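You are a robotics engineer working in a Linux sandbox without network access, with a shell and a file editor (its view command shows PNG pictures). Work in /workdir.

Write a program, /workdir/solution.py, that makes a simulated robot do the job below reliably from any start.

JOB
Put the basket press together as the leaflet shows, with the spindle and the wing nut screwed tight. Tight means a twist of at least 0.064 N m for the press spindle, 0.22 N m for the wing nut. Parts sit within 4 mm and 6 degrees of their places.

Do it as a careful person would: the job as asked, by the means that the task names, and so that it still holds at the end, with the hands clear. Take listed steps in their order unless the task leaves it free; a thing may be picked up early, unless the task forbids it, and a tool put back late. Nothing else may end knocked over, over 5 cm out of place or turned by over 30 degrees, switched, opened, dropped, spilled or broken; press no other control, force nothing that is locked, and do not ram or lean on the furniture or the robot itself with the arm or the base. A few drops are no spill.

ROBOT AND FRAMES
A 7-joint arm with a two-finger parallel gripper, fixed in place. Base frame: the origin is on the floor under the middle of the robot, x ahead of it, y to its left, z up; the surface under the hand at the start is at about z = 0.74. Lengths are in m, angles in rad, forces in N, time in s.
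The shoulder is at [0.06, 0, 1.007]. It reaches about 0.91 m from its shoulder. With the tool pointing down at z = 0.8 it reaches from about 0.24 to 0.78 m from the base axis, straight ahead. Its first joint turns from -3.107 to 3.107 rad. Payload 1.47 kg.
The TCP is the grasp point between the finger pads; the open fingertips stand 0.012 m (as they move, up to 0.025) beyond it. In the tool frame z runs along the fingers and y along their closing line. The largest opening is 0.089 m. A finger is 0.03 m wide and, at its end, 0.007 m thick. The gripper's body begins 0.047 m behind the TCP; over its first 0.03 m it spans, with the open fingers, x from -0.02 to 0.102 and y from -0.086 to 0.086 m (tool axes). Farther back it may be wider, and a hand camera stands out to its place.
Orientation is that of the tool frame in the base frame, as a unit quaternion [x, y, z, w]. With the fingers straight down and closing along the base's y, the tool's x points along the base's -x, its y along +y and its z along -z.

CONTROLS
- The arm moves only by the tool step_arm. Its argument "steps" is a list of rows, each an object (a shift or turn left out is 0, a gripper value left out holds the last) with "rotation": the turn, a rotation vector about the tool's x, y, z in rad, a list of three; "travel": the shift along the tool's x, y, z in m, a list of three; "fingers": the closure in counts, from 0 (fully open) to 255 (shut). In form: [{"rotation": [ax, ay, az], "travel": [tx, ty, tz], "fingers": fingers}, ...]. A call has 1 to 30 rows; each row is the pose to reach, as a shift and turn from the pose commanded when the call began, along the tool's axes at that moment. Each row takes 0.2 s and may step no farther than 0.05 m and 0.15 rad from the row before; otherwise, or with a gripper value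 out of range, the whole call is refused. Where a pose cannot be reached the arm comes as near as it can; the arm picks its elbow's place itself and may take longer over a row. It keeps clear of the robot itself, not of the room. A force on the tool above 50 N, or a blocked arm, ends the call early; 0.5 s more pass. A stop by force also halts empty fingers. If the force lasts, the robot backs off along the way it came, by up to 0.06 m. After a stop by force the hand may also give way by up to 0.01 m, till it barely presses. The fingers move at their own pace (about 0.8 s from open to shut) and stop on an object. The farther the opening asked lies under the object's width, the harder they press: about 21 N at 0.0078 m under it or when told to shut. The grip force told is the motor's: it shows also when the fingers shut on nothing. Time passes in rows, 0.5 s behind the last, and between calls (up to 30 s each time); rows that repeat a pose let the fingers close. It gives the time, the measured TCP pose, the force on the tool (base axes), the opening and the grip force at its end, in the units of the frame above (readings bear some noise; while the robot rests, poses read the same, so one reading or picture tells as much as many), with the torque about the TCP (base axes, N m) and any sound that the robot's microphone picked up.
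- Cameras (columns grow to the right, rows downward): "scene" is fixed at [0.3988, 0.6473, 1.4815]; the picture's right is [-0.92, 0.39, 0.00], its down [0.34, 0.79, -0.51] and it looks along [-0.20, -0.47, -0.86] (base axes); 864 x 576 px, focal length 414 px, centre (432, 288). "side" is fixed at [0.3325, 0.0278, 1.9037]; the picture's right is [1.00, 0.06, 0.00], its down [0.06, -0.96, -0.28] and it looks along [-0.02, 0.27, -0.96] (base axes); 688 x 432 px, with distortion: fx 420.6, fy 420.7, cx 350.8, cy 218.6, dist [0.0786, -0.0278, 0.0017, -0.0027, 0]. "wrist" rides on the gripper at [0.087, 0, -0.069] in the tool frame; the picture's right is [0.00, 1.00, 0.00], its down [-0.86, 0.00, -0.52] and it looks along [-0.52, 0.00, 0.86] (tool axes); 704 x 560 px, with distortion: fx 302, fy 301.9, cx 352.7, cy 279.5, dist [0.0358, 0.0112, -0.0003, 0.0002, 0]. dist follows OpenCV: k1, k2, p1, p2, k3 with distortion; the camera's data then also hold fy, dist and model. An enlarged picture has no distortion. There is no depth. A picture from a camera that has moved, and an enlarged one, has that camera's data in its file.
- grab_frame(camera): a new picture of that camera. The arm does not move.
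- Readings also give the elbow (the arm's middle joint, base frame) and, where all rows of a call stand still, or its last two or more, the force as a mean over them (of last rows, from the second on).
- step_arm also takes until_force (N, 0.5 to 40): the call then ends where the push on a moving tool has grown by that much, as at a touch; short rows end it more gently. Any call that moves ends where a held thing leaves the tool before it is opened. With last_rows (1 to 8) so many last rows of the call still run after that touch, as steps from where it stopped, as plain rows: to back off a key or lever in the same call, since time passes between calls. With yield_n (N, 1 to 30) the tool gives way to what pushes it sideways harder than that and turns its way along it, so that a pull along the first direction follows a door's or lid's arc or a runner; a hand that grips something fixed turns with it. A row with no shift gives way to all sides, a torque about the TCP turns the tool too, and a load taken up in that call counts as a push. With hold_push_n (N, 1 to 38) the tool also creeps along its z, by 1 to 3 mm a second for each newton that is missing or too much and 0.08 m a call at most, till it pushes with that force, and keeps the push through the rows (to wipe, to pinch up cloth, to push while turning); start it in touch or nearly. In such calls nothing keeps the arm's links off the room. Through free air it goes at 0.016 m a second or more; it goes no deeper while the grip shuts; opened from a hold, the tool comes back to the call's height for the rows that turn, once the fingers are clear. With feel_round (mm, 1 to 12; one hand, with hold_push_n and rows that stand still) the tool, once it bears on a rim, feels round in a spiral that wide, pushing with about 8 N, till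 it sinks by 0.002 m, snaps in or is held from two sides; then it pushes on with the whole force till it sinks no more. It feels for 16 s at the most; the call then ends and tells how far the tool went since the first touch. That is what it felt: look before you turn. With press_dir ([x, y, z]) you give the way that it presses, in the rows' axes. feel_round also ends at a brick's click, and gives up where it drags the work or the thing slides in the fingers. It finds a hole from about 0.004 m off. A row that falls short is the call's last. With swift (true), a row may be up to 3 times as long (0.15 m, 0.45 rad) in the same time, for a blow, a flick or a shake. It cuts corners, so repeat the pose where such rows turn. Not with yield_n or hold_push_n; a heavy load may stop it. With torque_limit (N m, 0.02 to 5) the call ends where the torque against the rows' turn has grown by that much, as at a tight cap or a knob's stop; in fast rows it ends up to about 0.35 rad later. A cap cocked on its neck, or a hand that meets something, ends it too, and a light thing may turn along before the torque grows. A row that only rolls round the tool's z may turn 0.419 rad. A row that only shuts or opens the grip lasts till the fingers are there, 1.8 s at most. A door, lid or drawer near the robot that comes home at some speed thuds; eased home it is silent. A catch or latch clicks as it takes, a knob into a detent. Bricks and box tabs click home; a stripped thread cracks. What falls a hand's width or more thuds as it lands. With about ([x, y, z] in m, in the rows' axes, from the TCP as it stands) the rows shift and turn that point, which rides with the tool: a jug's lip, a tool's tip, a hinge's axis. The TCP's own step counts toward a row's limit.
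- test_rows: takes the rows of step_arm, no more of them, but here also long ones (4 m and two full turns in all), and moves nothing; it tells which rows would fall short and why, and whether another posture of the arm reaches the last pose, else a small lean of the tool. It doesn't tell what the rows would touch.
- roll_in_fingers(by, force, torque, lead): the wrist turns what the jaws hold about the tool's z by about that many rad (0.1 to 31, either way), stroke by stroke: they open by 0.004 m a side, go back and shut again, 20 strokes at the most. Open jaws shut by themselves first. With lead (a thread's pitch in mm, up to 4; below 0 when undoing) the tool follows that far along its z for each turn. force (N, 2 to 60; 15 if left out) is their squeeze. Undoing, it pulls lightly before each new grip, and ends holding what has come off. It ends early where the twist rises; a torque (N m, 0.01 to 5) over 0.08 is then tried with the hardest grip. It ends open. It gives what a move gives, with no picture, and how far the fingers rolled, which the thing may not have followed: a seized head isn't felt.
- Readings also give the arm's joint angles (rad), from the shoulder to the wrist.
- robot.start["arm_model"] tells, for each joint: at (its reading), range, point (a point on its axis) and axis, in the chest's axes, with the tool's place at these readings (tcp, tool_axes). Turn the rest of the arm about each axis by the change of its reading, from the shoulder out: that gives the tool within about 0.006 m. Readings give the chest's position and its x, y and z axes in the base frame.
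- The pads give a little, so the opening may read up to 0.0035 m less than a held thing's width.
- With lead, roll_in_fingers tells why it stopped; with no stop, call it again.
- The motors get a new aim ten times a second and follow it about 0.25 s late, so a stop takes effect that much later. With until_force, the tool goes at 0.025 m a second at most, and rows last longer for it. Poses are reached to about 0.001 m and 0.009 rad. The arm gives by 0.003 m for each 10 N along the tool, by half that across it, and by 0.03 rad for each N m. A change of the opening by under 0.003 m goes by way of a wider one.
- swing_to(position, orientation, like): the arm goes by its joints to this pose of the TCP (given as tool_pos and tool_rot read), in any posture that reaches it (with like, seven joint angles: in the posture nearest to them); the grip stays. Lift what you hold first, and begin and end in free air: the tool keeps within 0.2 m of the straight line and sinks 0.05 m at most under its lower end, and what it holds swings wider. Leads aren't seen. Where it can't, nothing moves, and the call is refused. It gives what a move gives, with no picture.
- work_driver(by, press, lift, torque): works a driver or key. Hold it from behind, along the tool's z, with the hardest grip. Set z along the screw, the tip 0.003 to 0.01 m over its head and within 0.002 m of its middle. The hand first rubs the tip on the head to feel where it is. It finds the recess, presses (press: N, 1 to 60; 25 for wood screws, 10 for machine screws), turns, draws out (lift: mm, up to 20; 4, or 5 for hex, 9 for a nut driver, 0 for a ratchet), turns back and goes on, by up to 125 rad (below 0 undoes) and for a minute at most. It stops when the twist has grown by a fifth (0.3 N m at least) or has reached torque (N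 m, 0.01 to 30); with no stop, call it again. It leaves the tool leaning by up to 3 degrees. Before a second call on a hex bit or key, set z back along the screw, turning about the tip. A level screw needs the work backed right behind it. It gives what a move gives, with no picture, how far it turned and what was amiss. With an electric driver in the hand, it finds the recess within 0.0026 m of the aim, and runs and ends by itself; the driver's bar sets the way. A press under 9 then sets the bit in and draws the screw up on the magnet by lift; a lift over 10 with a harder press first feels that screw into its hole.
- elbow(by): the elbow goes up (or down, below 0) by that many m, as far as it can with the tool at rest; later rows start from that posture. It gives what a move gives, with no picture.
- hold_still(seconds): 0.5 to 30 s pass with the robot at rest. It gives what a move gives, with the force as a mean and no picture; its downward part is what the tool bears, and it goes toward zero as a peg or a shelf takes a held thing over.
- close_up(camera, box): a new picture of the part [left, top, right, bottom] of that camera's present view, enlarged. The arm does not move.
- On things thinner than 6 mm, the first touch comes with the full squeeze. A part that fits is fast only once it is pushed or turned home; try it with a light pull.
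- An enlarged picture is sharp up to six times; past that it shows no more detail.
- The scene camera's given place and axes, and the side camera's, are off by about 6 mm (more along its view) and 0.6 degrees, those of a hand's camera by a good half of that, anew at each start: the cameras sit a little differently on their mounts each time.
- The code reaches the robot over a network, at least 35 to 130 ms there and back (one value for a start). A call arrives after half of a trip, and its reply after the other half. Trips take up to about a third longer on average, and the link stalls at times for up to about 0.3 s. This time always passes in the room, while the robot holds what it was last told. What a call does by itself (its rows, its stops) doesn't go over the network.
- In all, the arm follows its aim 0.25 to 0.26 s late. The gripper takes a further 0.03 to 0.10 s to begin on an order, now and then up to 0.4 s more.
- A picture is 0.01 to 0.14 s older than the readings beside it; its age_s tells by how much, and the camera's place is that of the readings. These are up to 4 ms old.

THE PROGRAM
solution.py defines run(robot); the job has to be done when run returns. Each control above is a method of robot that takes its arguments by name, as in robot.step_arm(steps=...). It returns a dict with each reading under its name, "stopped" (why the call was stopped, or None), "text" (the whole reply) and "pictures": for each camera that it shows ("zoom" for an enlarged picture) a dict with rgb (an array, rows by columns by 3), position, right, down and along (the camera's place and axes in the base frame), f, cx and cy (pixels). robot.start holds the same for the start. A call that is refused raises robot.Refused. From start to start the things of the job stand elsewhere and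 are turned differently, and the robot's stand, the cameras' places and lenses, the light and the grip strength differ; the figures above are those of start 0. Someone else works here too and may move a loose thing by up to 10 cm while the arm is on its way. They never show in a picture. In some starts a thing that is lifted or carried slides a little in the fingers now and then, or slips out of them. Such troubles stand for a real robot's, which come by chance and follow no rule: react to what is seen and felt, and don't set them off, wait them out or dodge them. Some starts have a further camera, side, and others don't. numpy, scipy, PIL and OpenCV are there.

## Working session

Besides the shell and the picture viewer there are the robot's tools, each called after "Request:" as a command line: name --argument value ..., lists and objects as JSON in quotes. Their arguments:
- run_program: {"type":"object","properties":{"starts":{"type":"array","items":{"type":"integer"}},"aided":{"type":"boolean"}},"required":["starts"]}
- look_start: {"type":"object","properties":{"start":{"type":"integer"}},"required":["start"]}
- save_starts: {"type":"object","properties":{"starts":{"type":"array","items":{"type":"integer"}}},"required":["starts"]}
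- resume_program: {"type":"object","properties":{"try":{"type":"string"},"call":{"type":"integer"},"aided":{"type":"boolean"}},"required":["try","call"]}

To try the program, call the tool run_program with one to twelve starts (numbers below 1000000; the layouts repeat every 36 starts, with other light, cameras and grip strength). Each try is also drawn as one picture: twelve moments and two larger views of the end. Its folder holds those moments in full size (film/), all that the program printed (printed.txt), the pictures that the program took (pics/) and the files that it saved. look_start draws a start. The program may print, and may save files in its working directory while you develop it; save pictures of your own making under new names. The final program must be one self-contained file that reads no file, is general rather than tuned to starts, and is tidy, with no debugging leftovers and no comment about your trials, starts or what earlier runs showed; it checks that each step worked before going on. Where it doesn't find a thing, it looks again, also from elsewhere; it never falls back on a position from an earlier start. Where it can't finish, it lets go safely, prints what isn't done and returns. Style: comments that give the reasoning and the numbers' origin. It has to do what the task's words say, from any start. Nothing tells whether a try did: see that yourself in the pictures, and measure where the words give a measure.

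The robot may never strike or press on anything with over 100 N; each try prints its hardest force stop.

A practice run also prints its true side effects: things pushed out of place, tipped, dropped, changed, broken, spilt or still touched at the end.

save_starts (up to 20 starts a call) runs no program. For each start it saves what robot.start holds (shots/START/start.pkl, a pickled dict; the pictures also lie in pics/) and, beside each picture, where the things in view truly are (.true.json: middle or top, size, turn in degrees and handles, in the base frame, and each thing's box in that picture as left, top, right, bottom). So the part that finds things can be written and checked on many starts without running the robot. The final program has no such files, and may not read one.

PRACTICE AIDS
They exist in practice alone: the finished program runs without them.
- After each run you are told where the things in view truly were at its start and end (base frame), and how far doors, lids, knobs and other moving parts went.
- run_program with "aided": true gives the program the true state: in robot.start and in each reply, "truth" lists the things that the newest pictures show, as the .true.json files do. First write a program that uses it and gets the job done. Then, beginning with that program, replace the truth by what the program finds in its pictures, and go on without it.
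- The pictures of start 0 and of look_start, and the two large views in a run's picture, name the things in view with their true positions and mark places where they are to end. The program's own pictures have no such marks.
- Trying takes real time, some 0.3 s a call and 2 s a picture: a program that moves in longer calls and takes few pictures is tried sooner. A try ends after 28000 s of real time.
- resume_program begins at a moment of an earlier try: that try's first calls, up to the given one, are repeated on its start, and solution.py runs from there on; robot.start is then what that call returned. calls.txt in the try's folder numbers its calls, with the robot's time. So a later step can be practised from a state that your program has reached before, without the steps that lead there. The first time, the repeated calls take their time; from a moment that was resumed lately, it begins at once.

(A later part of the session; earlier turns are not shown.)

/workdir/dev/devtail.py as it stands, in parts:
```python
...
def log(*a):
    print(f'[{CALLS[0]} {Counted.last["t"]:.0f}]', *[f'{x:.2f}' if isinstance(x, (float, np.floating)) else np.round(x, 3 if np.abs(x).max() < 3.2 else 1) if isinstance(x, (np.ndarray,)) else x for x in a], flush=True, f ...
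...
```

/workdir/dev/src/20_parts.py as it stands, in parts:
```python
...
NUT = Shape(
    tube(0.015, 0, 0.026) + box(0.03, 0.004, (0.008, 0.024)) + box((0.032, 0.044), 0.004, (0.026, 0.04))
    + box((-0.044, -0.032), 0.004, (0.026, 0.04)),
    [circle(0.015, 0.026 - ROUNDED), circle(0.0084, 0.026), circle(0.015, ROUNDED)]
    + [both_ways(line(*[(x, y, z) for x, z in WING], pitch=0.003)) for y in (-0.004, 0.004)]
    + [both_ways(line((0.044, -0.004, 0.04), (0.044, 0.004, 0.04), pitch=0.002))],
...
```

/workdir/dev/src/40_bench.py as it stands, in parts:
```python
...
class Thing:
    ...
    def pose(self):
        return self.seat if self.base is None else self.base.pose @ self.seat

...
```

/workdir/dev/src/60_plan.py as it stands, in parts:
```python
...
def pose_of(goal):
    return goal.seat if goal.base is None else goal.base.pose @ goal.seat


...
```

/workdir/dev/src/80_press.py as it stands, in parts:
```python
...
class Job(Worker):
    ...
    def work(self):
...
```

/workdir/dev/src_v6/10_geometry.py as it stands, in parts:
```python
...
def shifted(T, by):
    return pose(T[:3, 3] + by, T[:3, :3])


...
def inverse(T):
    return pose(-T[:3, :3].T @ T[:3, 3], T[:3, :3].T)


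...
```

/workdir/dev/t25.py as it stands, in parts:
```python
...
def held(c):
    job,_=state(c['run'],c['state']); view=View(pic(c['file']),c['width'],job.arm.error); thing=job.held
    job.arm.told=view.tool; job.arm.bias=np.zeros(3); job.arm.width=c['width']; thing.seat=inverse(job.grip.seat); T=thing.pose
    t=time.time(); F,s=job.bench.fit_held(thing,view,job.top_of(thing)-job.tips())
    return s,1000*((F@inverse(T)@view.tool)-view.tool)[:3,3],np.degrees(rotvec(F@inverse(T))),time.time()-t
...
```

```bash
cd /workdir/dev; cat src/80_press.py; cat build.py devtail.py stats.py x3.py x6.py x7.py lastpics.py
```

```text
# ---------------------------------------------------------------------------
# The leaflet's steps. Each tells whether it is done, and is called again till it is.
# ---------------------------------------------------------------------------

HUB_TOP = FLOOR + DISC.height + FOLLOWER.height
SPINDLE_TOP = SPINDLE_HOME + SPINDLE_LENGTH
NUT_HOME = HUB_TOP + 2 * BLOCK.height + WASHER.height
# The room that the press will take up.
PRESS = (tube(0.069, 0, FLOOR + STAVE_TOP) + HOOP.solids.at(upright((FLOOR + STAVE_SHOULDER) * UP, PI / 2))
         + tube(BLOCK.radius, 0, NUT_HOME) + tube(BORE, 0, SPINDLE_TOP))
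# Some 40 to 50 % more than the task asks for, since a twist is read with a noise of 0.02 N m.
SPINDLE_TWIST, NUT_TWIST = 0.1, 0.31


class Job(Worker):
    def __init__(self, robot):
        super().__init__(robot)
        self.fitted = []               # the parts of the steps that are done

    def survey(self):
        arm, bench = self.arm, self.bench
        # The wrist may begin turned far round: unwind it high above the table.
        expect(arm.lift(max(0.01, 1.15 - arm.pose[2, 3])))
        expect(arm.unwind())
        arm.raise_elbow()

        views, first = [], polar(arm.pose[:3, 3])[1]
        for heading in (first, 0.4, -0.4, 1.2, -1.2):
            views.append(self.overview(0.42, heading, 1.27))
            bench.tint = np.median(views[-1].image[:300, :, 1:], (0, 1))
            if bench.spot(bench.pan, views[-1:]):
                break
        else:
            raise GiveUp('the pan is nowhere to be seen')
        centre, heading = bench.pan.pose[:3, 3] + FLOOR * UP, polar(bench.pan.pose[:3, 3])[1]
        views += [self.overview(0.5, heading + 0.7), self.overview(0.56, heading), self.overview(0.58, heading - 0.55)]
        views += [self.view_from(centre, roll, 0.0, 0.46) for roll in (-1.6, 1.6)]
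        self.calibrate(views)

        for distance, aside in [(0.4, -0.9), (0.4, 1.0), (0.68, 0.45), (0.68, -0.35), (0.3, 0.0), (None, None)]:
            missing = [thing for thing in bench.things if thing.base is None and not thing.known
                       and not bench.spot(thing, views)]
            if not missing:
                break
            if distance is None:
                raise GiveUp('not found: ' + ', '.join(thing.name for thing in missing))
            views.append(self.overview(distance, heading + aside))
        bench.map_room(views)
        # Now that it is known where the hand may go, views from as near as the work will be.
        self.calibrate(views + [self.view_from(centre, roll, 0.3, 0.31) for roll in (2.2, 0.0)])
        return True

    def calibrate(self, views):
        self.bench.take_tint(views)
        error = self.bench.calibrate(views)
        if error is None:
            raise Mishap("the pictures of the pan don't agree")
        self.arm.error = error

    def draw_pan_near(self):
        """The parts go in from straight above, which the arm can do up to 0.635 m from its first axis.

        A pan that stands farther off is drawn in by its ring of sockets, with the fingers as a hook.
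        """
        arm, bench, pan = self.arm, self.bench, self.bench.pan
        distance, heading = polar(pan.pose[:3, 3])
        if distance < 0.635:
            return True
        others = bench.solids(pan)
        aside = max((0, 0.2, -0.2, 0.4, -0.4), key=lambda aside: others.gap(
            PAN.solids.at(shifted(pan.pose, (0.625 - distance) / np.cos(aside) * level(heading + aside))), 0.015))
        opening, play = 0.03, 0.034            # fingers so far open meet the ring so far from its middle
        back = -level(heading + aside)
        inside = hand_pose(apply(pan.pose, (FLOOR + 0.005 + fingertip(opening)) * UP), heading + aside)
        arm.fingers(opening)
        self.travel(shifted(inside, 0.1 * UP))
        if self.track(pan, arm.look()):
            expect(arm.line(inside, until_force=6))
            stopped = arm.line(shifted(inside, (play + (distance - 0.622) / np.cos(aside)) * back), pace=0.004, until_force=30)
            log('dragged', stopped, arm.reply['wrist_force'])  #dev
            pan.put(shifted(pan.pose, max(0, (arm.pose - inside)[:3, 3] @ back - play) * back))
            arm.line(shifted(arm.pose, -0.012 * back))
            self.withdraw(pan)
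        self.find(pan)
        return False

    def clear_behind(self):
        """The arm can't reach over the finished press for a far part, so such parts are fetched while the pan is empty."""
        bench = self.bench
        if self.held:
            return self.set_down([])
        for thing in [bench.hoop, bench.follower, *bench.blocks, bench.washer, bench.nut]:
            later = Plan(bench, thing, *(part for part in bench.things if part.shape in GRIPS))
            later.kit += PRESS.at(bench.pan.pose)
            if not later.can_take(Goal(None, thing.pose)):
                with contextlib.suppress(GiveUp):      # if it can't be moved, it may yet be got when its turn comes
                    self.pick_for(thing, [spot for spot in free_spots(bench, thing) if later.can_take(spot)])
                    return False
        return True

    def stack(self, thing, z, top, short=0.0):
        """Put a round part on the press's axis, with its underside at z; from top on down it is guided."""
        return self.fit(thing, [Goal(self.bench.pan, upright(z * UP, yaw), top - z, short) for yaw in ALL_ROUND])

    def next_of(self, things):
        """Of these like parts, the one to go on with: that in the hand or on the pan, else the nearest.

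        A fallen stave waits till the rack has room for the hand to stand it up.
        """
        left = [thing for thing in things if thing not in self.fitted]
        return min(left, key=lambda thing: (thing is not self.held, apart(thing.pose, self.bench.pan.pose) > 0.1,
                                            thing.shape in FALLEN, polar(thing.pose[:3, 3])[0]))

    def fit_disc(self):
        return self.stack(self.bench.disc, FLOOR, SOCKET_TOP)

    def fit_stave(self):
        """From the far side round to the near one, so that only the last has to go in between two."""
        bench, stave = self.bench, self.next_of(self.bench.staves)
        sockets = [socket_pose(k) for k in range(12)
                   if all(apart(socket_pose(k), other.seat) > 0.01 for other in self.fitted)]
        socket = max(sockets, key=lambda seat: polar(apply(bench.pan.pose, seat[:3, 3]))[0])
        return self.fit(stave, [Goal(bench.pan, socket @ spin(yaw), SOCKET_TOP - FLOOR) for yaw in (0, PI)])

    def fit_hoop(self):
        """It rests on the staves' shoulders, with its ears square to the spout."""
        seats = [upright((FLOOR + STAVE_SHOULDER) * UP, yaw) for yaw in (PI / 2, -PI / 2)]
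        return self.fit(self.bench.hoop, [Goal(self.bench.pan, seat, STAVE_TOP - STAVE_SHOULDER) for seat in seats])

    def fit_follower(self):
        return self.stack(self.bench.follower, FLOOR + DISC.height, FLOOR + STAVE_TOP)

    def fit_spindle(self):
        return self.stack(self.bench.spindle, SPINDLE_LOOSE, HUB_TOP)

    def screw_spindle(self):
        arm, pan, spindle = self.arm, self.bench.pan, self.bench.spindle
        here = Goal(pan, spindle.seat)
        leg = Plan(self.bench, spindle).best(here, grips_at((0, 0), ALL_ROUND, 0.016, 0.14, [0.0]), [here])
        if not leg:
            raise GiveUp("the hand can't get at the spindle from straight above")
        self.take(spindle, leg[0])
        start = arm.pose[2, 3]
        arm.call('roll_in_fingers', by=31, force=15, torque=SPINDLE_TWIST, lead=1000 * PITCH)
        tight = 'torque asked' in arm.reply['text']
        log('rolled', 1000 * (arm.pose[2, 3] - start), arm.reply['text'].split('chest axes')[-1][50:].replace('\n', ' '), arm.reply['stopped'])  #dev
        sunk = max(SPINDLE_HOME, spindle.seat[2, 3] + arm.pose[2, 3] - start)
        spindle.put(pose((SPINDLE_HOME if tight else sunk) * UP), pan)
        self.withdraw(spindle)
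        expect(arm.unwind())
        return self.seated(spindle) and tight

    def fit_lower_block(self):
        """The spindle's top would meet the palm, so this block slides down its last 16 mm by itself."""
        return self.stack(self.next_of(self.bench.blocks), HUB_TOP, SPINDLE_TOP, 0.016)

    def fit_upper_block(self):
        return self.stack(self.next_of(self.bench.blocks), HUB_TOP + BLOCK.height, SPINDLE_TOP)

    def fit_washer(self):
        return self.stack(self.bench.washer, HUB_TOP + 2 * BLOCK.height, SPINDLE_TOP)

    def fit_nut(self):
        return self.stack(self.bench.nut, NUT_LOOSE, SPINDLE_TOP)

    def screw_nut(self):
        """By half turns, from a quarter turn to one side of the arm to as much to the other."""
        arm, pan, nut = self.arm, self.bench.pan, self.bench.nut
        grips = grips_at((0, 0), [0, PI], 0.030, 0.005, [0.0], play=0.01)
        snug = tight = False
        for _ in range(30):
            grip = min(grips, key=lambda grip: abs(wrap(roll_of(nut.pose @ grip.seat) - 0.9)))
            T = shifted(nut.pose @ grip.seat, (self.passing(nut, grip) + 0.004) * UP)
            if apart(T, arm.pose) > 0.005 or lean_of(arm.pose) < PI - 0.05:
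                arm.fingers(grip.opening)
                self.travel(T)
            expect(arm.roll(roll_of(arm.pose) - roll_of(T)))
            T, support = self.measure(nut, [self.look_at(nut, pan)], turns=0.7)
            if support > SURE:
                nut.put(upright((T[2, 3] - TABLE) * UP, yaw_of(T) - yaw_of(pan.pose)), pan)
            if tight:
                return nut.seat[2, 3] < NUT_HOME + 0.003
            self.grasp(nut, grip)
            start = roll_of(arm.pose)
            if snug:
                tight = self.tighten(NUT_TWIST)
            else:
                snug = bool(arm.roll(start + PI / 2, PITCH, pace=0.14, torque_limit=0.5 * NUT_TWIST))
            turned = start - roll_of(arm.pose)
            log('stroke', snug, tight, turned, 1000 * nut.seat[2, 3], arm.reply['wrist_force'], arm.reply['moment'], 1000 * arm.width)  #dev
            nut.put(shifted(nut.seat @ spin(-turned), -PITCH * turned / (2 * PI) * UP), pan)
            arm.fingers(grip.opening)
            self.withdraw(nut, 0.01)
        raise GiveUp("the wing nut doesn't come tight")

    def tighten(self, twist):
        """Turn on in small steps till the hand, at rest, holds this twist. Tells whether it came to that."""
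        arm = self.arm
        while roll_of(arm.pose) > -PI / 2:
            expect(arm.roll(0.07, PITCH, pace=0.04))
            log('twist', roll_of(arm.pose), arm.reply['moment'], arm.reply['wrist_force'], 1000 * arm.width)  #dev
            if arm.reply['moment'][2] > twist:
                for _ in range(3): arm.call('hold_still', seconds=0.5); log('held', arm.reply['moment'])  #dev
                return True
        return False

    def inspect(self):
        """With the hand clear, see from two sides that all that shows of the press is still in place."""
        bench = self.bench
        centre = apply(bench.pan.pose, HUB_TOP * UP)
        self.withdraw(bench.nut)
        self.arm.fingers(OPEN)
        views = [self.view_from(centre, roll, 0.0, 0.3) for roll in (1.2, -1.2)]
        self.track(bench.pan, views[-1])
        for thing in bench.within(bench.pan):
            T, support = refine(thing.shape, thing.pose, views, bench.solids(thing), SEATED_PLAY)
            log('end', thing.name, support, 1000 * (T - thing.pose)[:3, 3], np.degrees(rotvec(T @ inverse(thing.pose))))  #dev
            # The disc is hidden by now, and of the others little shows.
            if thing is not bench.disc and (support < SURE / 2 or not close(T, thing.pose, 0.004, 0.1)):
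                raise GiveUp(f'the {thing.name} seems to have left its place')
        return True

    def steps(self):
        return [('finding the parts', self.survey), ('the pan', self.draw_pan_near),
                ('fetching far parts', self.clear_behind), ('the drain disc', self.fit_disc),
                *[(f'stave {k + 1}', self.fit_stave) for k in range(12)], ('the hoop', self.fit_hoop),
                ('the follower', self.fit_follower), ('the spindle', self.fit_spindle),
                ('tightening the spindle', self.screw_spindle), ('the lower block', self.fit_lower_block),
                ('the upper block', self.fit_upper_block), ('the washer', self.fit_washer),
                ('the wing nut', self.fit_nut), ('tightening the wing nut', self.screw_nut),
                ('the last look', self.inspect)]

    def work(self):
        steps = self.steps()
        try:
            while steps:
                self.done = len(self.steps()) - len(steps)  #dev
                if self.done < SKIP: steps.pop(0); continue  #dev
                self.persist(*steps[0])
                self.fitted = self.bench.within(self.bench.pan)
                steps.pop(0)
            print('The press is put together.')
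        except GiveUp as reason:
            self.leave()
            print(f'Stopped: {reason}. Not done: ' + ', '.join(name for name, _ in steps) + '.')


def run(robot):
    robot = Counted(robot)  #dev
    job = Job(robot)  #dev
    if resumed(job): return  #dev
    return job.work()  #dev
    Job(robot).work()
"""build.py final | dev [RUN CALL] [x=experiment.py]"""
import sys,glob,base64,re
src=''.join(open(f).read() for f in sorted(glob.glob('/workdir/dev/src/*.py')))
a=[x for x in sys.argv[1:] if not x.startswith('x=')]; xs=[x[2:] for x in sys.argv if x.startswith('x=')]
if a[0]=='final': src=''.join(l for l in src.splitlines(True) if not l.rstrip().endswith('#dev'))
else:
    blob=base64.b64encode(open(f'/workdir/runs/{a[1]}/state_{a[2]}.z','rb').read()).decode() if len(a)>1 else ''
    src+=f'\nRESUME={blob!r}\nRESUME_CALL={a[2] if len(a)>1 else 0}\n'+open('/workdir/dev/devtail.py').read()+''.join(open('/workdir/dev/'+x).read() for x in xs)
compile(src,'solution.py','exec'); open('/workdir/solution.py','w').write(src); print(len(src.splitlines()),'lines')


import pickle, base64, zlib, time
np.set_printoptions(precision=3, suppress=True, linewidth=200)
CALLS = [RESUME_CALL]
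import sys
LOG = sys.stdout if 'pics' in globals() else open('log.txt', 'w')
class Counted:
    def __init__(s, robot): s._r = robot; s.start = robot.start; s.Refused = robot.Refused; Counted.last = robot.start
    def __getattr__(s, name):
        def call(**kw):
            r = getattr(s._r, name)(**kw); CALLS[0] += 1
            if 'tool_pos' in r: Counted.last = r
            if 'fell short' in r['text'] or 'falls short' in r['text'] or 'ound' in r['text'].split('\n')[-1] or (r.get('stopped') and not ('until_force' in kw or 'torque_limit' in kw)): log('!!', name, [l for l in r['text'].split('\n') if not l.startswith(('t:', 'tool_', 'wrist_f', 'moment', 'grip', 'joint', 'elbow', 'chest'))])
            return r
        return call
def log(*a):
    print(f'[{CALLS[0]} {Counted.last["t"]:.0f}]', *[f'{x:.2f}' if isinstance(x, (float, np.floating)) else np.round(x, 3 if np.abs(x).max() < 3.2 else 1) if isinstance(x, (np.ndarray,)) else x for x in a], flush=True, file=LOG)
def ref(job, t): return None if t is None else 'arm' if t is job.arm else job.bench.things.index(t)
def deref(job, i): return None if i is None else job.arm if i == 'arm' else job.bench.things[i]
def mark(name, job, goal=None):
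    b = job.bench
    st = dict(things=[(t.seat, ref(job, t.base), t.depth) for t in b.things], fallen={i: FALLEN.index(t.shape) for i, t in enumerate(b.things) if t.shape in FALLEN}, fitted=[ref(job, t) for t in job.fitted], tint=b.tint, table=b.table.astype('f2'), room=np.minimum(b.room, .12).astype('f2'), error=job.arm.error, bias=job.arm.bias,
              pivot=job.arm.pivot, held=ref(job, job.held), grip=job.grip and tuple(job.grip), goal=goal and (ref(job, goal.base), *goal[1:]), meant=job.goal and (ref(job, job.goal.base), *job.goal[1:]), extra={k: getattr(job, k) for k in EXTRA if hasattr(job, k)})
    open(f'state_{CALLS[0]}.z', 'wb').write(zlib.compress(pickle.dumps(st)))
    if name != 'mouth': log('==', name, 'q', np.array(Counted.last['joint angles']).round(1))
EXTRA = ['tries', 'done']
SKIP = 0
def load(job, blob):
    st = pickle.loads(zlib.decompress(blob)); b = job.bench
    for t, (seat, base, *d) in zip(b.things, st['things']): t.put(seat, deref(job, base), *(d or [t.depth if t.base is deref(job, base) else 0]))
    job.fitted = [deref(job, i) for i in st['fitted']] if 'fitted' in st else b.within(b.pan)
    for i, k in st.get("fallen", {}).items(): b.things[i].shape = FALLEN[k]
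    b.tint, b.table, b.room = st['tint'], st['table'].astype(float), st['room'].astype(float)
    job.arm.error, job.arm.bias, job.arm.pivot = st['error'], st['bias'], st['pivot']
    job.held = deref(job, st['held']); job.grip = st['grip'] and Grip(*st['grip'])
    m = st.get('meant') or st['goal']; job.goal = Goal(deref(job, m[0]), *m[1:]) if m else Goal(b.pan, np.eye(4))
    for k, v in st['extra'].items(): setattr(job, k, v)
    return st['goal'] and Goal(deref(job, st['goal'][0]), *st['goal'][1:])
def resumed(job):
    goal = load(job, base64.b64decode(RESUME)) if RESUME else None
    global SKIP
    SKIP = getattr(job, 'done', 0)
    if 'experiment' in globals():
        experiment(job, goal); return True
import sys,glob,re,numpy as np,collections
S=collections.defaultdict(list)
for d in sorted(sum((glob.glob(f'/workdir/runs/{r}_start*') for r in sys.argv[1:]),[])):
    last=False
    for l in open(d+'/log.txt'):
        if 'the last look' in l: last=True
        m=re.match(r'\[(\d+) (\d+)\] (in hand|measure|track) (.*?) (-?\d\.\d\d) \[(.*?)\] (?:\[(.*?)\])?',l)
        if m:
            p=np.array(m[6].split(),float); r=np.array((m[7] or '0').split(),float)
            S[('end ' if last else '')+m[3]+' '+m[4]].append((float(m[5]),np.hypot(*p[:2]),p[2] if len(p)>2 else 0,abs(r).max()))
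for k,v in sorted(S.items()):
    v=np.array(v); print(f'{k:24}{len(v):4} sup',np.sort(v[:,0])[:4],np.median(v[:,0]).round(2),'xy',np.sort(v[:,1])[-2:].round(1),'z',v[:,2].min().round(1),v[:,2].max().round(1),'rot',v[:,3].max().round(1))

def experiment(job, goal):
    rng = np.random.default_rng(int(abs(job.arm.pose[:3, 3]).sum() * 1e5))
    b, arm, orig = job.bench, job.arm, job.set_down
    victims = [b.staves[k] for k in rng.choice(12, 1, replace=False)] + [b.spindle]
    def set_down(goals):
        thing = job.held
        if thing in victims:
            victims.remove(thing)
            kit = b.solids(thing)
            cells = np.stack(np.meshgrid(MAP_X[::5], MAP_Y[::5], [TABLE], indexing='ij'), -1)[b.table > 0.1, 0]
            reach = length(cells[:, :2] - SHOULDER[:2])
            cells = cells[(reach > 0.3) & (reach < 0.74) & (length(cells - b.pan.pose[:3, 3]) < 0.4)]
            for _ in range(600):
                c = cells[rng.integers(len(cells))]; a = rng.uniform(-PI, PI); L = thing.shape.height
                pts = c + np.linspace(-0.01, L + 0.01, 12)[:, None] * level(a) + 0.01 * UP
                if min(kit.distance(pts).min(), b.room_at(pts).min()) < 0.03: continue
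                if min(b.table[int((p[0] - MAP_X[0]) / VOXEL), int((p[1] - MAP_Y[0]) / VOXEL)] for p in pts) < 0.03: continue
                P = pose(c + 0.012 * UP, turn(2, a) @ turn(1, 0.6 if thing is not b.spindle else 0.9) @ turn(2, rng.choice([0, 1, 1, 2, 3, 3] if thing is not b.spindle else [0, 2]) * PI / 2))
                T = P @ inverse(thing.seat)
                if strain(T, 0.05) < np.inf and Plan(b, thing).crowding(T, 0.06) < 0.3: break
            else:
                log('NO DROP'); return orig(goals)
            job.travel(shifted(T, 0.04 * UP)); arm.line(T)
            log('DROP', thing.name, c, a)
            arm.fingers(0.06); arm.lift(0.1); arm.fingers(0)
            raise Mishap('dropped on purpose')
        return orig(goals)
    job.set_down = set_down
    job.work()

def experiment(job, goal):
    job.recover()
    job.work()

def experiment(job, goal):
    arm, sp = job.arm, job.bench.spindle
    arm.fingers(OPEN)
    job.view_from(sp.pose[:3, 3], 0.0, 0.5, 0.25); job.track(sp, arm.look())
    for x in (0.088, -0.088):
        p = apply(sp.pose, (x, 0, 0.008))
        roll = wrap(yaw_of(sp.pose) + PI / 2 - polar(p)[1], PI)
        job.view_from(p, roll, 0.3, 0.16)
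        local = apply(inverse(arm.pose @ MOUNT), p); u = local[:2] / local[2] * FOCUS + np.array(PICTURE) / 2
        arm.robot.close_up(camera='wrist', box=[int(u[0] - 60), int(u[1] - 48), int(u[0] + 60), int(u[1] + 48)])
        log(x, roll, u)
from lib import *
import sys
d=sorted(glob.glob('/workdir/runs/*'))[-1]; print(open(d+'/log.txt').read())
fs=sorted(glob.glob(d+'/pics/*_zoom.png'),key=lambda f:int(f.split('/')[-1].split('_')[0]))
n=int(sys.argv[1]); tile([cv2.imread(f) for f in fs[-n:]],'a.jpg',int(sys.argv[2]) if sys.argv[2:] else 6,float(sys.argv[3]) if sys.argv[3:] else 0.42)
```

```bash
cd /workdir; grep -n "nut" runs/026_start138/log.txt | head -30; ls runs/026_start138/*.z | tail -8; for r in 027_start138 028_start138 029_start138 030_start138; do echo == $r; head -30 runs/$r/log.txt | cut -c1-170; done; cat dev/x4.py dev/x5.py
```

```text
210:[401 746] == step the wing nut q [ 0.3  0.2  0.2  1.8 -0.   1.1  0.2]
211:[401 746] take wing nut [ 0.549 -0.001  0.74 ] pick [ 0.489 -0.003  0.77   0.86   0.     0.    -0.   ] place [ 0.547  0.417  0.98   0.133  0.     0.    -0.   ] pan
212:[404 750] track wing nut 0.87 [-1.003  0.912] -0.02
215:[412 762] in hand wing nut 0.67 [-0.555  0.362  0.006] [0.025 0.596 0.038] 29.90
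219:[419 771] in hand wing nut 0.60 [ 0.1  0.2 11.4] [ -0.1 -17.7  -0.1] 29.90
221:[422 774] measure wing nut 0.63 [0.308 0.173 1.547] [-5.6  9.3 -0.3]
224:[424 777] measure wing nut 0.49 [ 0.462 -0.522  2.132] [-7.4 10.  -0.1]
227:[426 781] measure wing nut 0.21 [0.401 0.366 1.858] [-0.233 -0.484  0.992]
229:[426 781] == step the wing nut q [ 0.4  0.3  0.   1.2 -0.1  1.6  1. ]
230:[426 781] take wing nut [0.561 0.222 0.952] pick [ 0.554  0.418  0.981  0.124 -0.     0.189 -0.   ] place [ 0.548  0.417  0.98   0.135  0.     0.    -0.   ] pan
234:[437 796] in hand wing nut 0.73 [ 0.191  0.474 -0.774] [ -0.1 -12.9  -0.1] 30.10
237:[439 798] in hand wing nut 0.79 [ 1.389 -0.193 -1.007] [0.133 1.017 0.147] 30.10
241:[446 806] in hand wing nut 0.48 [-5.   0.6 27.7] [ 0.  -9.  -0.4] 30.10
243:[449 809] measure wing nut 0.16 [0.082 0.337 0.573] [-0.377  0.118 -2.021]
246:[451 812] measure wing nut 0.09 [-0.755  0.37  -1.107] [ 0.515 -0.932 -1.252]
249:[453 817] measure wing nut -0.05 [-0.724  0.074 -1.444] [ 0.222 -0.399 -0.424]
runs/026_start138/state_426.z
runs/026_start138/state_443.z
runs/026_start138/state_54.z
runs/026_start138/state_58.z
runs/026_start138/state_73.z
runs/026_start138/state_77.z
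runs/026_start138/state_92.z
runs/026_start138/state_96.z
== 027_start138
[416 768] start [ 0.3 -0.6 18.5] [ 0.005 -0.112  0.173] tool axes [ 0.851  0.525 -0.007] [ 0.525 -0.851  0.002]
[418 769] 0.02 [ -0.7  -0.4 -17.7] F [ 0.15  -0.038  1.899] M [0.003 0.014 0.   ] 29.90
[421 771] 0.01 [  0.7   0.4 -14.6] F [-0.16  -0.106  1.201] M [-0.034 -0.021 -0.02 ] 29.90
[424 773] 0.01 [  0.6   0.3 -13.1] F [-0.047 -0.861  1.599] M [ 0.   -0.    0.01] 29.90
[427 775] 0.01 [  0.7  -0.7 -10.6] F [-0.064 -0.638  1.8  ] M [ 0.   -0.    0.03] 29.90
[430 777] 0.01 [-0.2  0.2 -9.3] F [0.409 0.12  1.797] M [0.003 0.014 0.01 ] 29.90
[433 779] 0.01 [-0.1 -0.3 -7.2] F [-1.915  0.462  0.921] M [-0.012 -0.019  0.   ] 29.90
[436 781] 0.01 [-0.2 -0.1 -4.7] F [-3.2   -0.685  1.733] M [-0.013 -0.055  0.   ] 29.90
[439 783] 0.00 [ 0.2 -0.4 -3.6] F [-1.475  1.083  1.115] M [ 0.011 -0.017  0.01 ] 29.90
[442 785] 0.00 [-0.999 -0.075 -0.234] F [-0.258 -2.043  1.403] M [ 0.019 -0.012 -0.03 ] 29.90
== 028_start138
[421 772] (0, 0) True [-0.896 -0.303 -0.634] F [-1.152 -0.736  2.518] M [-0.001 -0.036  0.03 ] 29.90
[428 778] (0, 0) True [  0.5   1.5 -12.4] F [-0.554  0.36   1.205] M [ 0.005 -0.008  0.02 ] 29.90
[435 784] (-1, 0) True [-0.38   0.095 -3.018] F [ 0.38  -0.018  1.495] M [-0.049  0.005  0.031] 29.90
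[442 790] (-2, 0) True [-1.5 -0.1 -4.4] F [ 1.462 -0.644  2.991] M [ 0.016  0.069 -0.03 ] 29.90
[449 797] (0, 1) True [-3.3 -0.  -9.9] F [-1.94  -1.567  1.539] M [-0.001 -0.036  0.01 ] 29.90
[452 799] !! step_arm ['stopped in row 1: the held thing left the tool; the commanded pose is now the measured one']
[456 802] (0, -1) True [ -0.4  -0.7 -22.9] F [-0.031  0.225 -1.399] M [-0.016  0.026 -0.02 ] 17.80
[463 808] (1, 0) True [  2.7  -0.  -22.6] F [-0.235 -0.374 -1.302] M [ 0.031 -0.051 -0.   ] 18.10
[470 813] (1, 1) True [  1.    0.4 -22.7] F [-0.789  0.486 -2.287] M [ 0.017 -0.048 -0.03 ] 18.00
[477 819] (1, -1) True [  0.5  -0.6 -22.8] F [-0.24  -0.602 -1.397] M [ 0.016 -0.026  0.01 ] 17.80
[484 824] (2, 0) True [  3.3  -1.2 -22.7] F [ 0.114  0.192 -1.9  ] M [-0.058 -0.    -0.01 ] 18.20
[491 830] (3, 0) True [  3.1  -0.4 -22.6] F [-1.342  0.468 -0.599] M [ 0.018 -0.048  0.02 ] 17.60
== 029_start138
[421 773] (0, 0) False [-0.2 -0.  -5.1] F [-3.  -1.9  3.3] M [ 0.032 -0.051  0.029] 29.90
[428 779] (-1, 0) False [-1.3  0.4 -4.9] F [-0.587 -0.732  2.205] M [-0.002  0.022 -0.03 ] 29.90
[432 782] (0, 1) False [ 1.   0.1 -5. ] F [-0.695 -0.775  0.804] M [ 0.055 -0.013 -0.02 ] 29.90
[439 788] (0, -1) False [ 1.2 -0.6 -6.6] F [ 2.236  2.291 -0.205] M [-0.091  0.073 -0.029] 29.90
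[444 792] (1, 0) False [ 1.  -0.3 -5.3] F [1.013 0.266 0.896] M [-0.021  0.034 -0.02 ] 29.90
[451 798] (-2, 0) False [-1.1  0.1 -4.2] F [0.939 0.224 2.093] M [-0.003 -0.014  0.02 ] 29.90
[458 803] (0, 2) True [-0.8  1.  -8.5] F [ 2.52  -2.337  3.082] M [ 0.034  0.021 -0.02 ] 29.90
[465 809] (0, -2) True [ 0.1 -1.4 -9. ] F [0.128 1.71  0.813] M [-0.022 -0.002 -0.02 ] 29.90
[472 815] (2, 0) False [ 0.5  0.4 -3.9] F [-0.695 -1.718  1.014] M [ 0.007 -0.031  0.03 ] 29.90
[479 821] (-3, 0) True [-1.8  0.6 -8.3] F [ 2.606 -0.398  2.086] M [ 0.003  0.072 -0.   ] 29.90
[486 826] (3, 0) False [ 2.4 -0.  -5.6] F [-0.599 -0.365 -0.092] M [ 0.044 -0.032  0.079] 29.90
[493 832] (4, 0) False [ 6.1 -0.2 -6.3] F [-1.284  0.169 -1.79 ] M [ 0.004 -0.045 -0.   ] 29.90
== 030_start138
[401 746] take wing nut [ 0.549 -0.001  0.74 ] pick [ 0.489 -0.003  0.778  0.86   0.     0.    -0.   ] place [ 0.547  0.417  0.988 -0.128  0.     0.    -0.   ] pan
[404 750] track wing nut 0.87 [-1.273  1.046] -0.01
[409 757] gripped 30.00 [ 0.329  0.27  -0.406] [-0.1, 0.2, -0.8] 19.50
[410 758] way 0.79 0.89 0.97 1.04 1.04
[412 761] in hand wing nut 0.84 [-0.72   0.295  0.597] [-0.001  0.543  0.109] 30.00
[412 761] track pan 0.62 [0.278 0.131] 0.00
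[418 766] (0, 0) False [ 0.9  0.2 -8.4] F [ 0.43  -0.08  -1.902] fit 0.83 [ 0.1  0.3 -8.6] [ 0.034 -2.725 -0.116]
[425 772] (1, 0) False [-0.1  0.6 -6.3] F [-0.505 -0.36   2.004] fit 0.82 [-1.   0.7 -6.5] [ 0.057 -2.744 -0.123]
[429 775] (2, 0) False [ 1.2  0.  -4.7] F [-1.08  -0.539  1.607] fit 0.81 [-2.7  0.1 -4.3] [ 0.  -9.8 -0.2]
[434 779] (-1, 0) False [ 0.8 -0.1 -5.6] F [ 1.212 -0.156  2.393] fit 0.81 [-3.1  0.2 -5.1] [-0.1 -9.8 -0.2]
[441 785] (-2, 0) False [-1.7 -0.3 -3.9] F [1.462 1.067 1.592] fit 0.86 [-1.6 -0.3 -3.8] [-0.014 -0.282  0.003]
[448 790] (-3, 0) False [-3.5 -0.  -4.8] F [ 1.525 -0.904  0.994] fit 0.75 [-0.1  0.1 -6.1] [0.1 7.7 0.1]
[455 796] (0, 0) False [ 0.6 -0.6 -5. ] F [-0.556  2.552  2.296] fit 0.81 [-1.6 -0.5 -5.1] [-0.  -6.4  0. ]
[460 801] (3, 0) False [ 2.   0.4 -3.5] F [-1.825 -1.9    0.921] fit 0.68 [-7.3  0.4 -0.7] [ -0.1 -16.7  -0. ]
[464 804] (0, 0) False [ 0.4 -0.5 -6.2] F [2.285 1.429 0.992] fit 0.81 [-4.6 -0.2 -5.1] [ -0.2 -10.8   0.1]
[471 810] (-4, 0) False [-4.4 -0.5 -5.1] F [1.724 1.242 1.692] fit 0.71 [ 2.7 -0.4 -8.6] [ 0.1 13.   0.4]
[478 815] (0, 0) False [-0.4  0.4 -5.7] F [ 0.941 -0.644  1.4  ] fit 0.85 [-0.7  0.5 -5.8] [ 0.003 -1.377  0.826]
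[482 819] (4, 0) True [  4.7  -0.1 -11.2] F [-0.153 -0.155  1.501] fit 0.61 [-1.8 -0.1 -4.5] [  0.  -12.2   1.7]

def experiment(job, goal):
    b, arm, orig = job.bench, job.arm, job.lower
    state = {'n': 0}
    def lower(goal, feel):
        if job.held is b.hoop and state['n'] == 0:
            state['n'] = 1
            T = job.hold_at(goal, goal.depth + 0.004)
            off = 0.0045 * level(float(arm.pose[0, 3] * 1e4))
            arm.line(shifted(T, off)); arm.line(shifted(job.hold_at(goal, 0.006), off), pace=0.004, until_force=2)
            log('HOOP LEFT', 1000 * job.above(goal))
            return
        return orig(goal, feel)
    job.lower = lower
    steps = job.steps
    job.steps = lambda: steps()[:18]
    job.work()

def experiment(job, goal):
    rng = np.random.default_rng(int(abs(job.arm.pose[:3, 3]).sum() * 1e5))
    b, arm, orig = job.bench, job.arm, job.set_down
    victims = [b.staves[k] for k in rng.choice(12, 1, replace=False)] + [b.spindle]
    def set_down(goals):
        thing = job.held
        if thing in victims:
            victims.remove(thing)
            kit = b.solids(thing)
            cells = np.stack(np.meshgrid(MAP_X[::5], MAP_Y[::5], [TABLE], indexing='ij'), -1)[b.table > 0.1, 0]
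            reach = length(cells[:, :2] - SHOULDER[:2])
            cells = cells[(reach > 0.3) & (reach < 0.74) & (length(cells - b.pan.pose[:3, 3]) < 0.4)]
            for _ in range(600):
                c = cells[rng.integers(len(cells))]; a = rng.uniform(-PI, PI); L = thing.shape.height
                pts = c + np.linspace(-0.01, L + 0.01, 12)[:, None] * level(a) + 0.01 * UP
                if min(kit.distance(pts).min(), b.room_at(pts).min()) < 0.03: continue
                if min(b.table[int((p[0] - MAP_X[0]) / VOXEL), int((p[1] - MAP_Y[0]) / VOXEL)] for p in pts) < 0.03: continue
                P = pose(c + 0.012 * UP, turn(2, a) @ turn(1, 0.6 if thing is not b.spindle else 0.9) @ turn(2, rng.choice([0, 1, 1, 2, 3, 3] if thing is not b.spindle else [0, 2]) * PI / 2))
                T = P @ inverse(thing.seat)
                if strain(T, 0.05) < np.inf and Plan(b, thing).crowding(T, 0.06) < 0.3: break
            else:
                log('NO DROP'); return orig(goals)
            job.travel(shifted(T, 0.04 * UP)); arm.line(T)
            log('DROP', thing.name, c, a)
            arm.fingers(0.06); arm.lift(0.1); arm.fingers(0)
            raise Mishap('dropped on purpose')
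        return orig(goals)
    job.set_down = set_down
    b, arm, orig2 = job.bench, job.arm, job.lower
    state = {'n': 0}
    def lower(goal, feel):
        if job.held is b.hoop and state['n'] == 0:
            state['n'] = 1
            T = job.hold_at(goal, goal.depth + 0.004)
            off = 0.0045 * level(float(arm.pose[0, 3] * 1e4))
            arm.line(shifted(T, off)); arm.line(shifted(job.hold_at(goal, 0.006), off), pace=0.004, until_force=2)
            log('HOOP LEFT', 1000 * job.above(goal))
            return
        return orig2(goal, feel)
    job.lower = lower
    job.work()
```

```bash
cd /workdir; cat > dev/x8.py <<'E'

BIAS = 0.003
def experiment(job, goal):
    orig = job.lower
    def lower(goal, feel):
        if job.held.shape is NUT:
            d = BIAS * job.arm.pose[:3, 0] * [1, 1, 0]
            goal = goal._replace(seat=inverse(goal.base.pose) @ shifted(pose_of(goal), d))
        return orig(goal, feel)
    job.lower = lower
    job.work()
E
python3 dev/build.py dev 026_start138 401 x=x8.py
```

```text
2046 lines
```

Request:
resume_program --try "026_start138" --call 401

```text
start 138: the program ran to its end; ended at 1026 s after 188 calls; force stops 0; side effects: none; picture: runs/033_start138/film.png
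truly, at the start (base frame, m): press pan middle [0.555, 0.217, 0.773], turned -43.0 degrees; oak stave middle [0.131, 0.36, 0.801], turned -38.0 degrees; oak stave middle [0.168, 0.331, 0.801], turned -38.0 degrees; oak stave middle [0.204, 0.303, 0.801], turned -38.0 degrees; oak stave middle [0.24, 0.274, 0.801], turned -38.0 degrees; oak stave middle [0.276, 0.246, 0.801], turned -38.0 degrees; oak stave middle [0.312, 0.217, 0.801], turned -38.0 degrees; oak stave middle [0.171, 0.41, 0.801], turned -38.0 degrees; oak stave middle [0.207, 0.382, 0.801], turned -38.0 degrees; oak stave middle [0.243, 0.353, 0.801], turned -38.0 degrees; oak stave middle [0.28, 0.325, 0.801], turned -38.0 degrees; oak stave middle [0.316, 0.296, 0.801], turned -38.0 degrees; oak stave middle [0.352, 0.268, 0.801], turned -38.0 degrees; press hoop middle [0.506, 0.46, 0.747], turned -143.0 degrees; drain disc middle [0.91, -0.01, 0.752], turned -27.0 degrees; press follower middle [0.765, 0.164, 0.777], turned 133.0 degrees
truly, at the end (base frame, m): press pan middle [0.555, 0.217, 0.773], turned -43.0 degrees; oak stave middle [0.543, 0.282, 0.84], turned -164.0 degrees; oak stave middle [0.605, 0.18, 0.84], turned -134.0 degrees; oak stave middle [0.574, 0.283, 0.84], turned 166.0 degrees; oak stave middle [0.603, 0.268, 0.84], turned 137.0 degrees; oak stave middle [0.62, 0.24, 0.84], turned 106.0 degrees; oak stave middle [0.62, 0.208, 0.84], turned 77.0 degrees; oak stave middle [0.501, 0.205, 0.84], turned -73.0 degrees; oak stave middle [0.518, 0.178, 0.84], turned 137.0 degrees; oak stave middle [0.5, 0.237, 0.84], turned -103.0 degrees; oak stave middle [0.515, 0.265, 0.84], turned -133.0 degrees; oak stave middle [0.578, 0.164, 0.84], turned 17.0 degrees; oak stave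 middle [0.546, 0.163, 0.84], turned -14.0 degrees; press hoop middle [0.561, 0.223, 0.886], turned 137.0 degrees; drain disc middle [0.561, 0.223, 0.797], turned 3.0 degrees; press follower middle [0.56, 0.223, 0.846], turned -166.0 degrees
The press is put together.
```

```bash
cd /workdir; cut -c1-170 runs/033_start138/log.txt | head -50
```

```text
[401 746] == step the wing nut q [ 0.3  0.2  0.2  1.8 -0.   1.1  0.2]
[401 746] take wing nut [ 0.549 -0.001  0.74 ] pick [ 0.489 -0.003  0.777  0.86   0.     0.    -0.   ] place [ 0.547  0.417  0.987  0.133  0.     0.    -0.   ] pan
[404 750] track wing nut 0.87 [-0.735  0.861] -0.01
[409 757] gripped 29.90 [ 0.367 -0.38   0.394] [0.4, -0.1, 0.2] 20.20
[410 758] way 0.79 0.89 0.97 1.04 1.04
[412 761] in hand wing nut 0.85 [-0.647  0.212  0.511] [0.084 0.471 0.022] 29.90
[412 761] track pan 0.61 [0.339 0.084] -0.00
[417 768] lowered True 4.06 [0.297 0.288] [1.0, 3.0, 0.2]
[418 768] in hand wing nut 0.80 [8.8 0.1 1.3] [  0.1 -22.1   0.1] 29.90
[418 768] steer 22.15 14.01
[423 772] in hand wing nut 0.86 [-8.2  0.3  1.8] [ 0.5 22.2 -0.9] 29.90
[426 775] track pan 0.64 [-0.053  0.125] 0.00
[426 775] measure wing nut 0.88 [-0.589 -0.088  0.165] [ 0.355 -0.803  0.569]
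[426 775] == step tightening the wing nut q [ 0.3  0.2  0.1  1.5 -0.   1.4  0.2]
[428 776] track pan 0.64 [-0.02  -0.088] -0.00
[428 776] measure wing nut 0.87 [-0.512 -0.027  0.341] [ 0.386 -0.859  0.546]
[433 783] gripped 30.10 [-0.163  0.053 -0.656] [0.7, 1.4, 0.1] 19.70
[434 787] stroke False False 1.46 210.64 [0.0, 1.1, -2.2] [0.04, -0.02, -0.04] 30.10
[438 792] track pan 0.67 [ 0.253 -0.131] 0.00
[438 792] measure wing nut 0.86 [ 0.036 -0.259 -0.164] [0.761 0.31  0.078]
[443 798] gripped 30.00 [-0.831  1.196  0.005] [-1.7, -0.4, 0.8] 19.90
[444 804] stroke False False 3.13 209.78 [0.9, 2.3, 2.4] [0.01, 0.06, 0.07] 30.00
[448 809] track pan 0.66 [ 0.115 -0.014] -0.00
[448 809] measure wing nut 0.86 [ 0.033 -0.298  0.418] [ 0.773  0.289 -0.028]
[453 815] gripped 30.20 [-0.516 -0.162  0.414] [-4.2, -2.4, 2.0] 20.00
[454 820] stroke False False 3.15 208.71 [-4.4, -3.7, 3.3] [-0.16, 0.1, 0.02] 28.80
[458 826] track pan 0.61 [0.021 0.282] 0.00
[458 826] measure wing nut 0.78 [-0.137 -0.34   0.997] [ 0.6  0.6 14.1]
[463 832] gripped 30.10 [ 0.034 -0.352  0.612] [-1.7, -1.1, 0.3] 20.20
[464 838] stroke False False 3.38 208.20 [-3.0, -2.1, 0.2] [0.01, -0.02, -0.02] 30.10
[468 842] track pan 0.66 [0.214 0.022] -0.00
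[468 842] measure wing nut 0.86 [-0.037 -0.312  0.401] [0.818 0.29  0.849]
[473 849] gripped 29.50 [-0.345 -0.108  0.078] [-0.9, 0.0, 0.6] 19.60
[474 854] stroke False False 3.15 206.98 [-1.1, 1.7, -0.2] [0.01, 0.04, 0.03] 29.50
[478 859] track pan 0.66 [-0.231  0.053] -0.00
[478 859] measure wing nut 0.85 [ 0.007 -0.237  0.919] [0.73  0.316 0.063]
[483 865] gripped 30.00 [-0.331 -0.373  0.252] [2.2, 1.0, -0.4] 19.40
[484 870] stroke False False 3.15 206.40 [3.5, 4.4, -0.7] [0.01, 0.04, 0.04] 30.00
[488 876] track pan 0.67 [ 0.128 -0.221] 0.00
[488 876] measure wing nut 0.86 [-0.037 -0.294  0.283] [0.701 0.365 0.511]
[493 882] gripped 30.10 [-0.103 -0.445 -0.417] [-3.9, -1.3, 0.8] 19.60
[494 887] stroke False False 3.14 205.18 [-6.8, -0.6, 1.5] [0.03, -0.05, 0.04] 30.10
[498 892] track pan 0.65 [-0.06  -0.001] -0.00
[498 892] measure wing nut 0.84 [-0.045 -0.175  0.745] [0.717 0.402 1.755]
[503 898] gripped 29.90 [-0.374  0.492  0.92 ] [-1.6, -1.1, 0.6] 20.40
[504 904] stroke False False 3.19 204.42 [-4.6, -1.5, 2.7] [0.0, 0.02, 0.01] 29.90
[508 909] track pan 0.67 [0.244 0.015] 0.00
[508 909] measure wing nut 0.88 [ 0.003 -0.213  0.41 ] [0.76  0.235 0.309]
[513 915] gripped 30.00 [-0.802  0.293  0.305] [-0.8, 0.6, -0.3] 19.90
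[514 920] stroke False False 3.13 203.31 [1.6, 2.4, 0.0] [0.03, -0.04, 0.04] 30.00
```

```bash
cd /workdir; cat > dev/x8.py <<'E'

def experiment(job, goal):
    orig = job.lower
    biases = [(-0.0035, 0), (0, 0.003), (0.002, -0.002), (-0.002, 0.002), (0.0045, 0), (0, 0)]
    def lower(goal, feel):
        if job.held.shape is NUT and biases:
            bx, by = biases.pop(0)
            log('BIAS', bx * 1000, by * 1000)
            d = (bx * job.arm.pose[:3, 0] + by * job.arm.pose[:3, 1]) * [1, 1, 0]
            goal = goal._replace(seat=inverse(goal.base.pose) @ shifted(pose_of(goal), d))
        return orig(goal, feel)
    job.lower = lower
    steps = job.steps
    job.steps = lambda: steps()[:-2]
    job.work()
E
python3 dev/build.py dev 026_start138 401 x=x8.py
```

```text
2050 lines
```

Request:
resume_program --try "026_start138" --call 401

```text
start 138: the program ran to its end; ended at 772 s after 20 calls; force stops 0; side effects: none; picture: runs/034_start138/film.png
truly, at the start (base frame, m): press pan middle [0.555, 0.217, 0.773], turned -43.0 degrees; oak stave middle [0.131, 0.36, 0.801], turned -38.0 degrees; oak stave middle [0.168, 0.331, 0.801], turned -38.0 degrees; oak stave middle [0.204, 0.303, 0.801], turned -38.0 degrees; oak stave middle [0.24, 0.274, 0.801], turned -38.0 degrees; oak stave middle [0.276, 0.246, 0.801], turned -38.0 degrees; oak stave middle [0.312, 0.217, 0.801], turned -38.0 degrees; oak stave middle [0.171, 0.41, 0.801], turned -38.0 degrees; oak stave middle [0.207, 0.382, 0.801], turned -38.0 degrees; oak stave middle [0.243, 0.353, 0.801], turned -38.0 degrees; oak stave middle [0.28, 0.325, 0.801], turned -38.0 degrees; oak stave middle [0.316, 0.296, 0.801], turned -38.0 degrees; oak stave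 middle [0.352, 0.268, 0.801], turned -38.0 degrees; press hoop middle [0.506, 0.46, 0.747], turned -143.0 degrees; drain disc middle [0.91, -0.01, 0.752], turned -27.0 degrees; press follower middle [0.765, 0.164, 0.777], turned 133.0 degrees
truly, at the end (base frame, m): press pan middle [0.555, 0.217, 0.773], turned -43.0 degrees; oak stave middle [0.543, 0.282, 0.84], turned -164.0 degrees; oak stave middle [0.605, 0.18, 0.84], turned -134.0 degrees; oak stave middle [0.574, 0.283, 0.84], turned 166.0 degrees; oak stave middle [0.603, 0.268, 0.84], turned 137.0 degrees; oak stave middle [0.62, 0.24, 0.84], turned 106.0 degrees; oak stave middle [0.62, 0.208, 0.84], turned 77.0 degrees; oak stave middle [0.501, 0.205, 0.84], turned -73.0 degrees; oak stave middle [0.518, 0.178, 0.84], turned 137.0 degrees; oak stave middle [0.5, 0.237, 0.84], turned -103.0 degrees; oak stave middle [0.515, 0.265, 0.84], turned -133.0 degrees; oak stave middle [0.578, 0.164, 0.84], turned 17.0 degrees; oak stave middle [0.546, 0.162, 0.84], turned -13.0 degrees; press hoop middle [0.561, 0.223, 0.886], turned 137.0 degrees; press follower middle [0.56, 0.223, 0.846], turned -166.0 degrees; pressing block middle [0.56, 0.223, 0.894], turned -56.0 degrees
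The press is put together.
```

```bash
cd /workdir; cut -c1-170 runs/034_start138/log.txt | head -50; python3 dev/build.py dev x=x3.py
```

```text
[401 746] == step the wing nut q [ 0.3  0.2  0.2  1.8 -0.   1.1  0.2]
[401 746] take wing nut [ 0.549 -0.001  0.74 ] pick [ 0.489 -0.003  0.777  0.86   0.     0.    -0.   ] place [ 0.547  0.417  0.987  0.133  0.     0.    -0.   ] pan
[404 750] track wing nut 0.87 [-0.782  0.973] -0.02
[409 757] gripped 29.90 [-0.28  -0.514 -0.312] [0.1, -0.5, 0.2] 20.20
[410 758] way 0.79 0.89 0.97 1.04 1.04
[412 761] in hand wing nut 0.84 [-1.174  0.297  0.327] [ 0.078  0.701 -0.202] 29.90
[412 761] track pan 0.61 [0.43  0.083] 0.00
[412 761] BIAS -3.50 0
[417 768] lowered True 0.75 [2.334 0.923] [5.2, 1.9, -2.3]
[418 768] in hand wing nut 0.86 [-0.385 -0.052  0.185] [-0.069  0.304 -0.196] 29.90
[421 772] track pan 0.63 [0.072 0.055] -0.00
[421 772] measure wing nut 0.88 [-0.549 -0.094  0.446] [ 0.417 -1.124  0.596]
2065 lines
```

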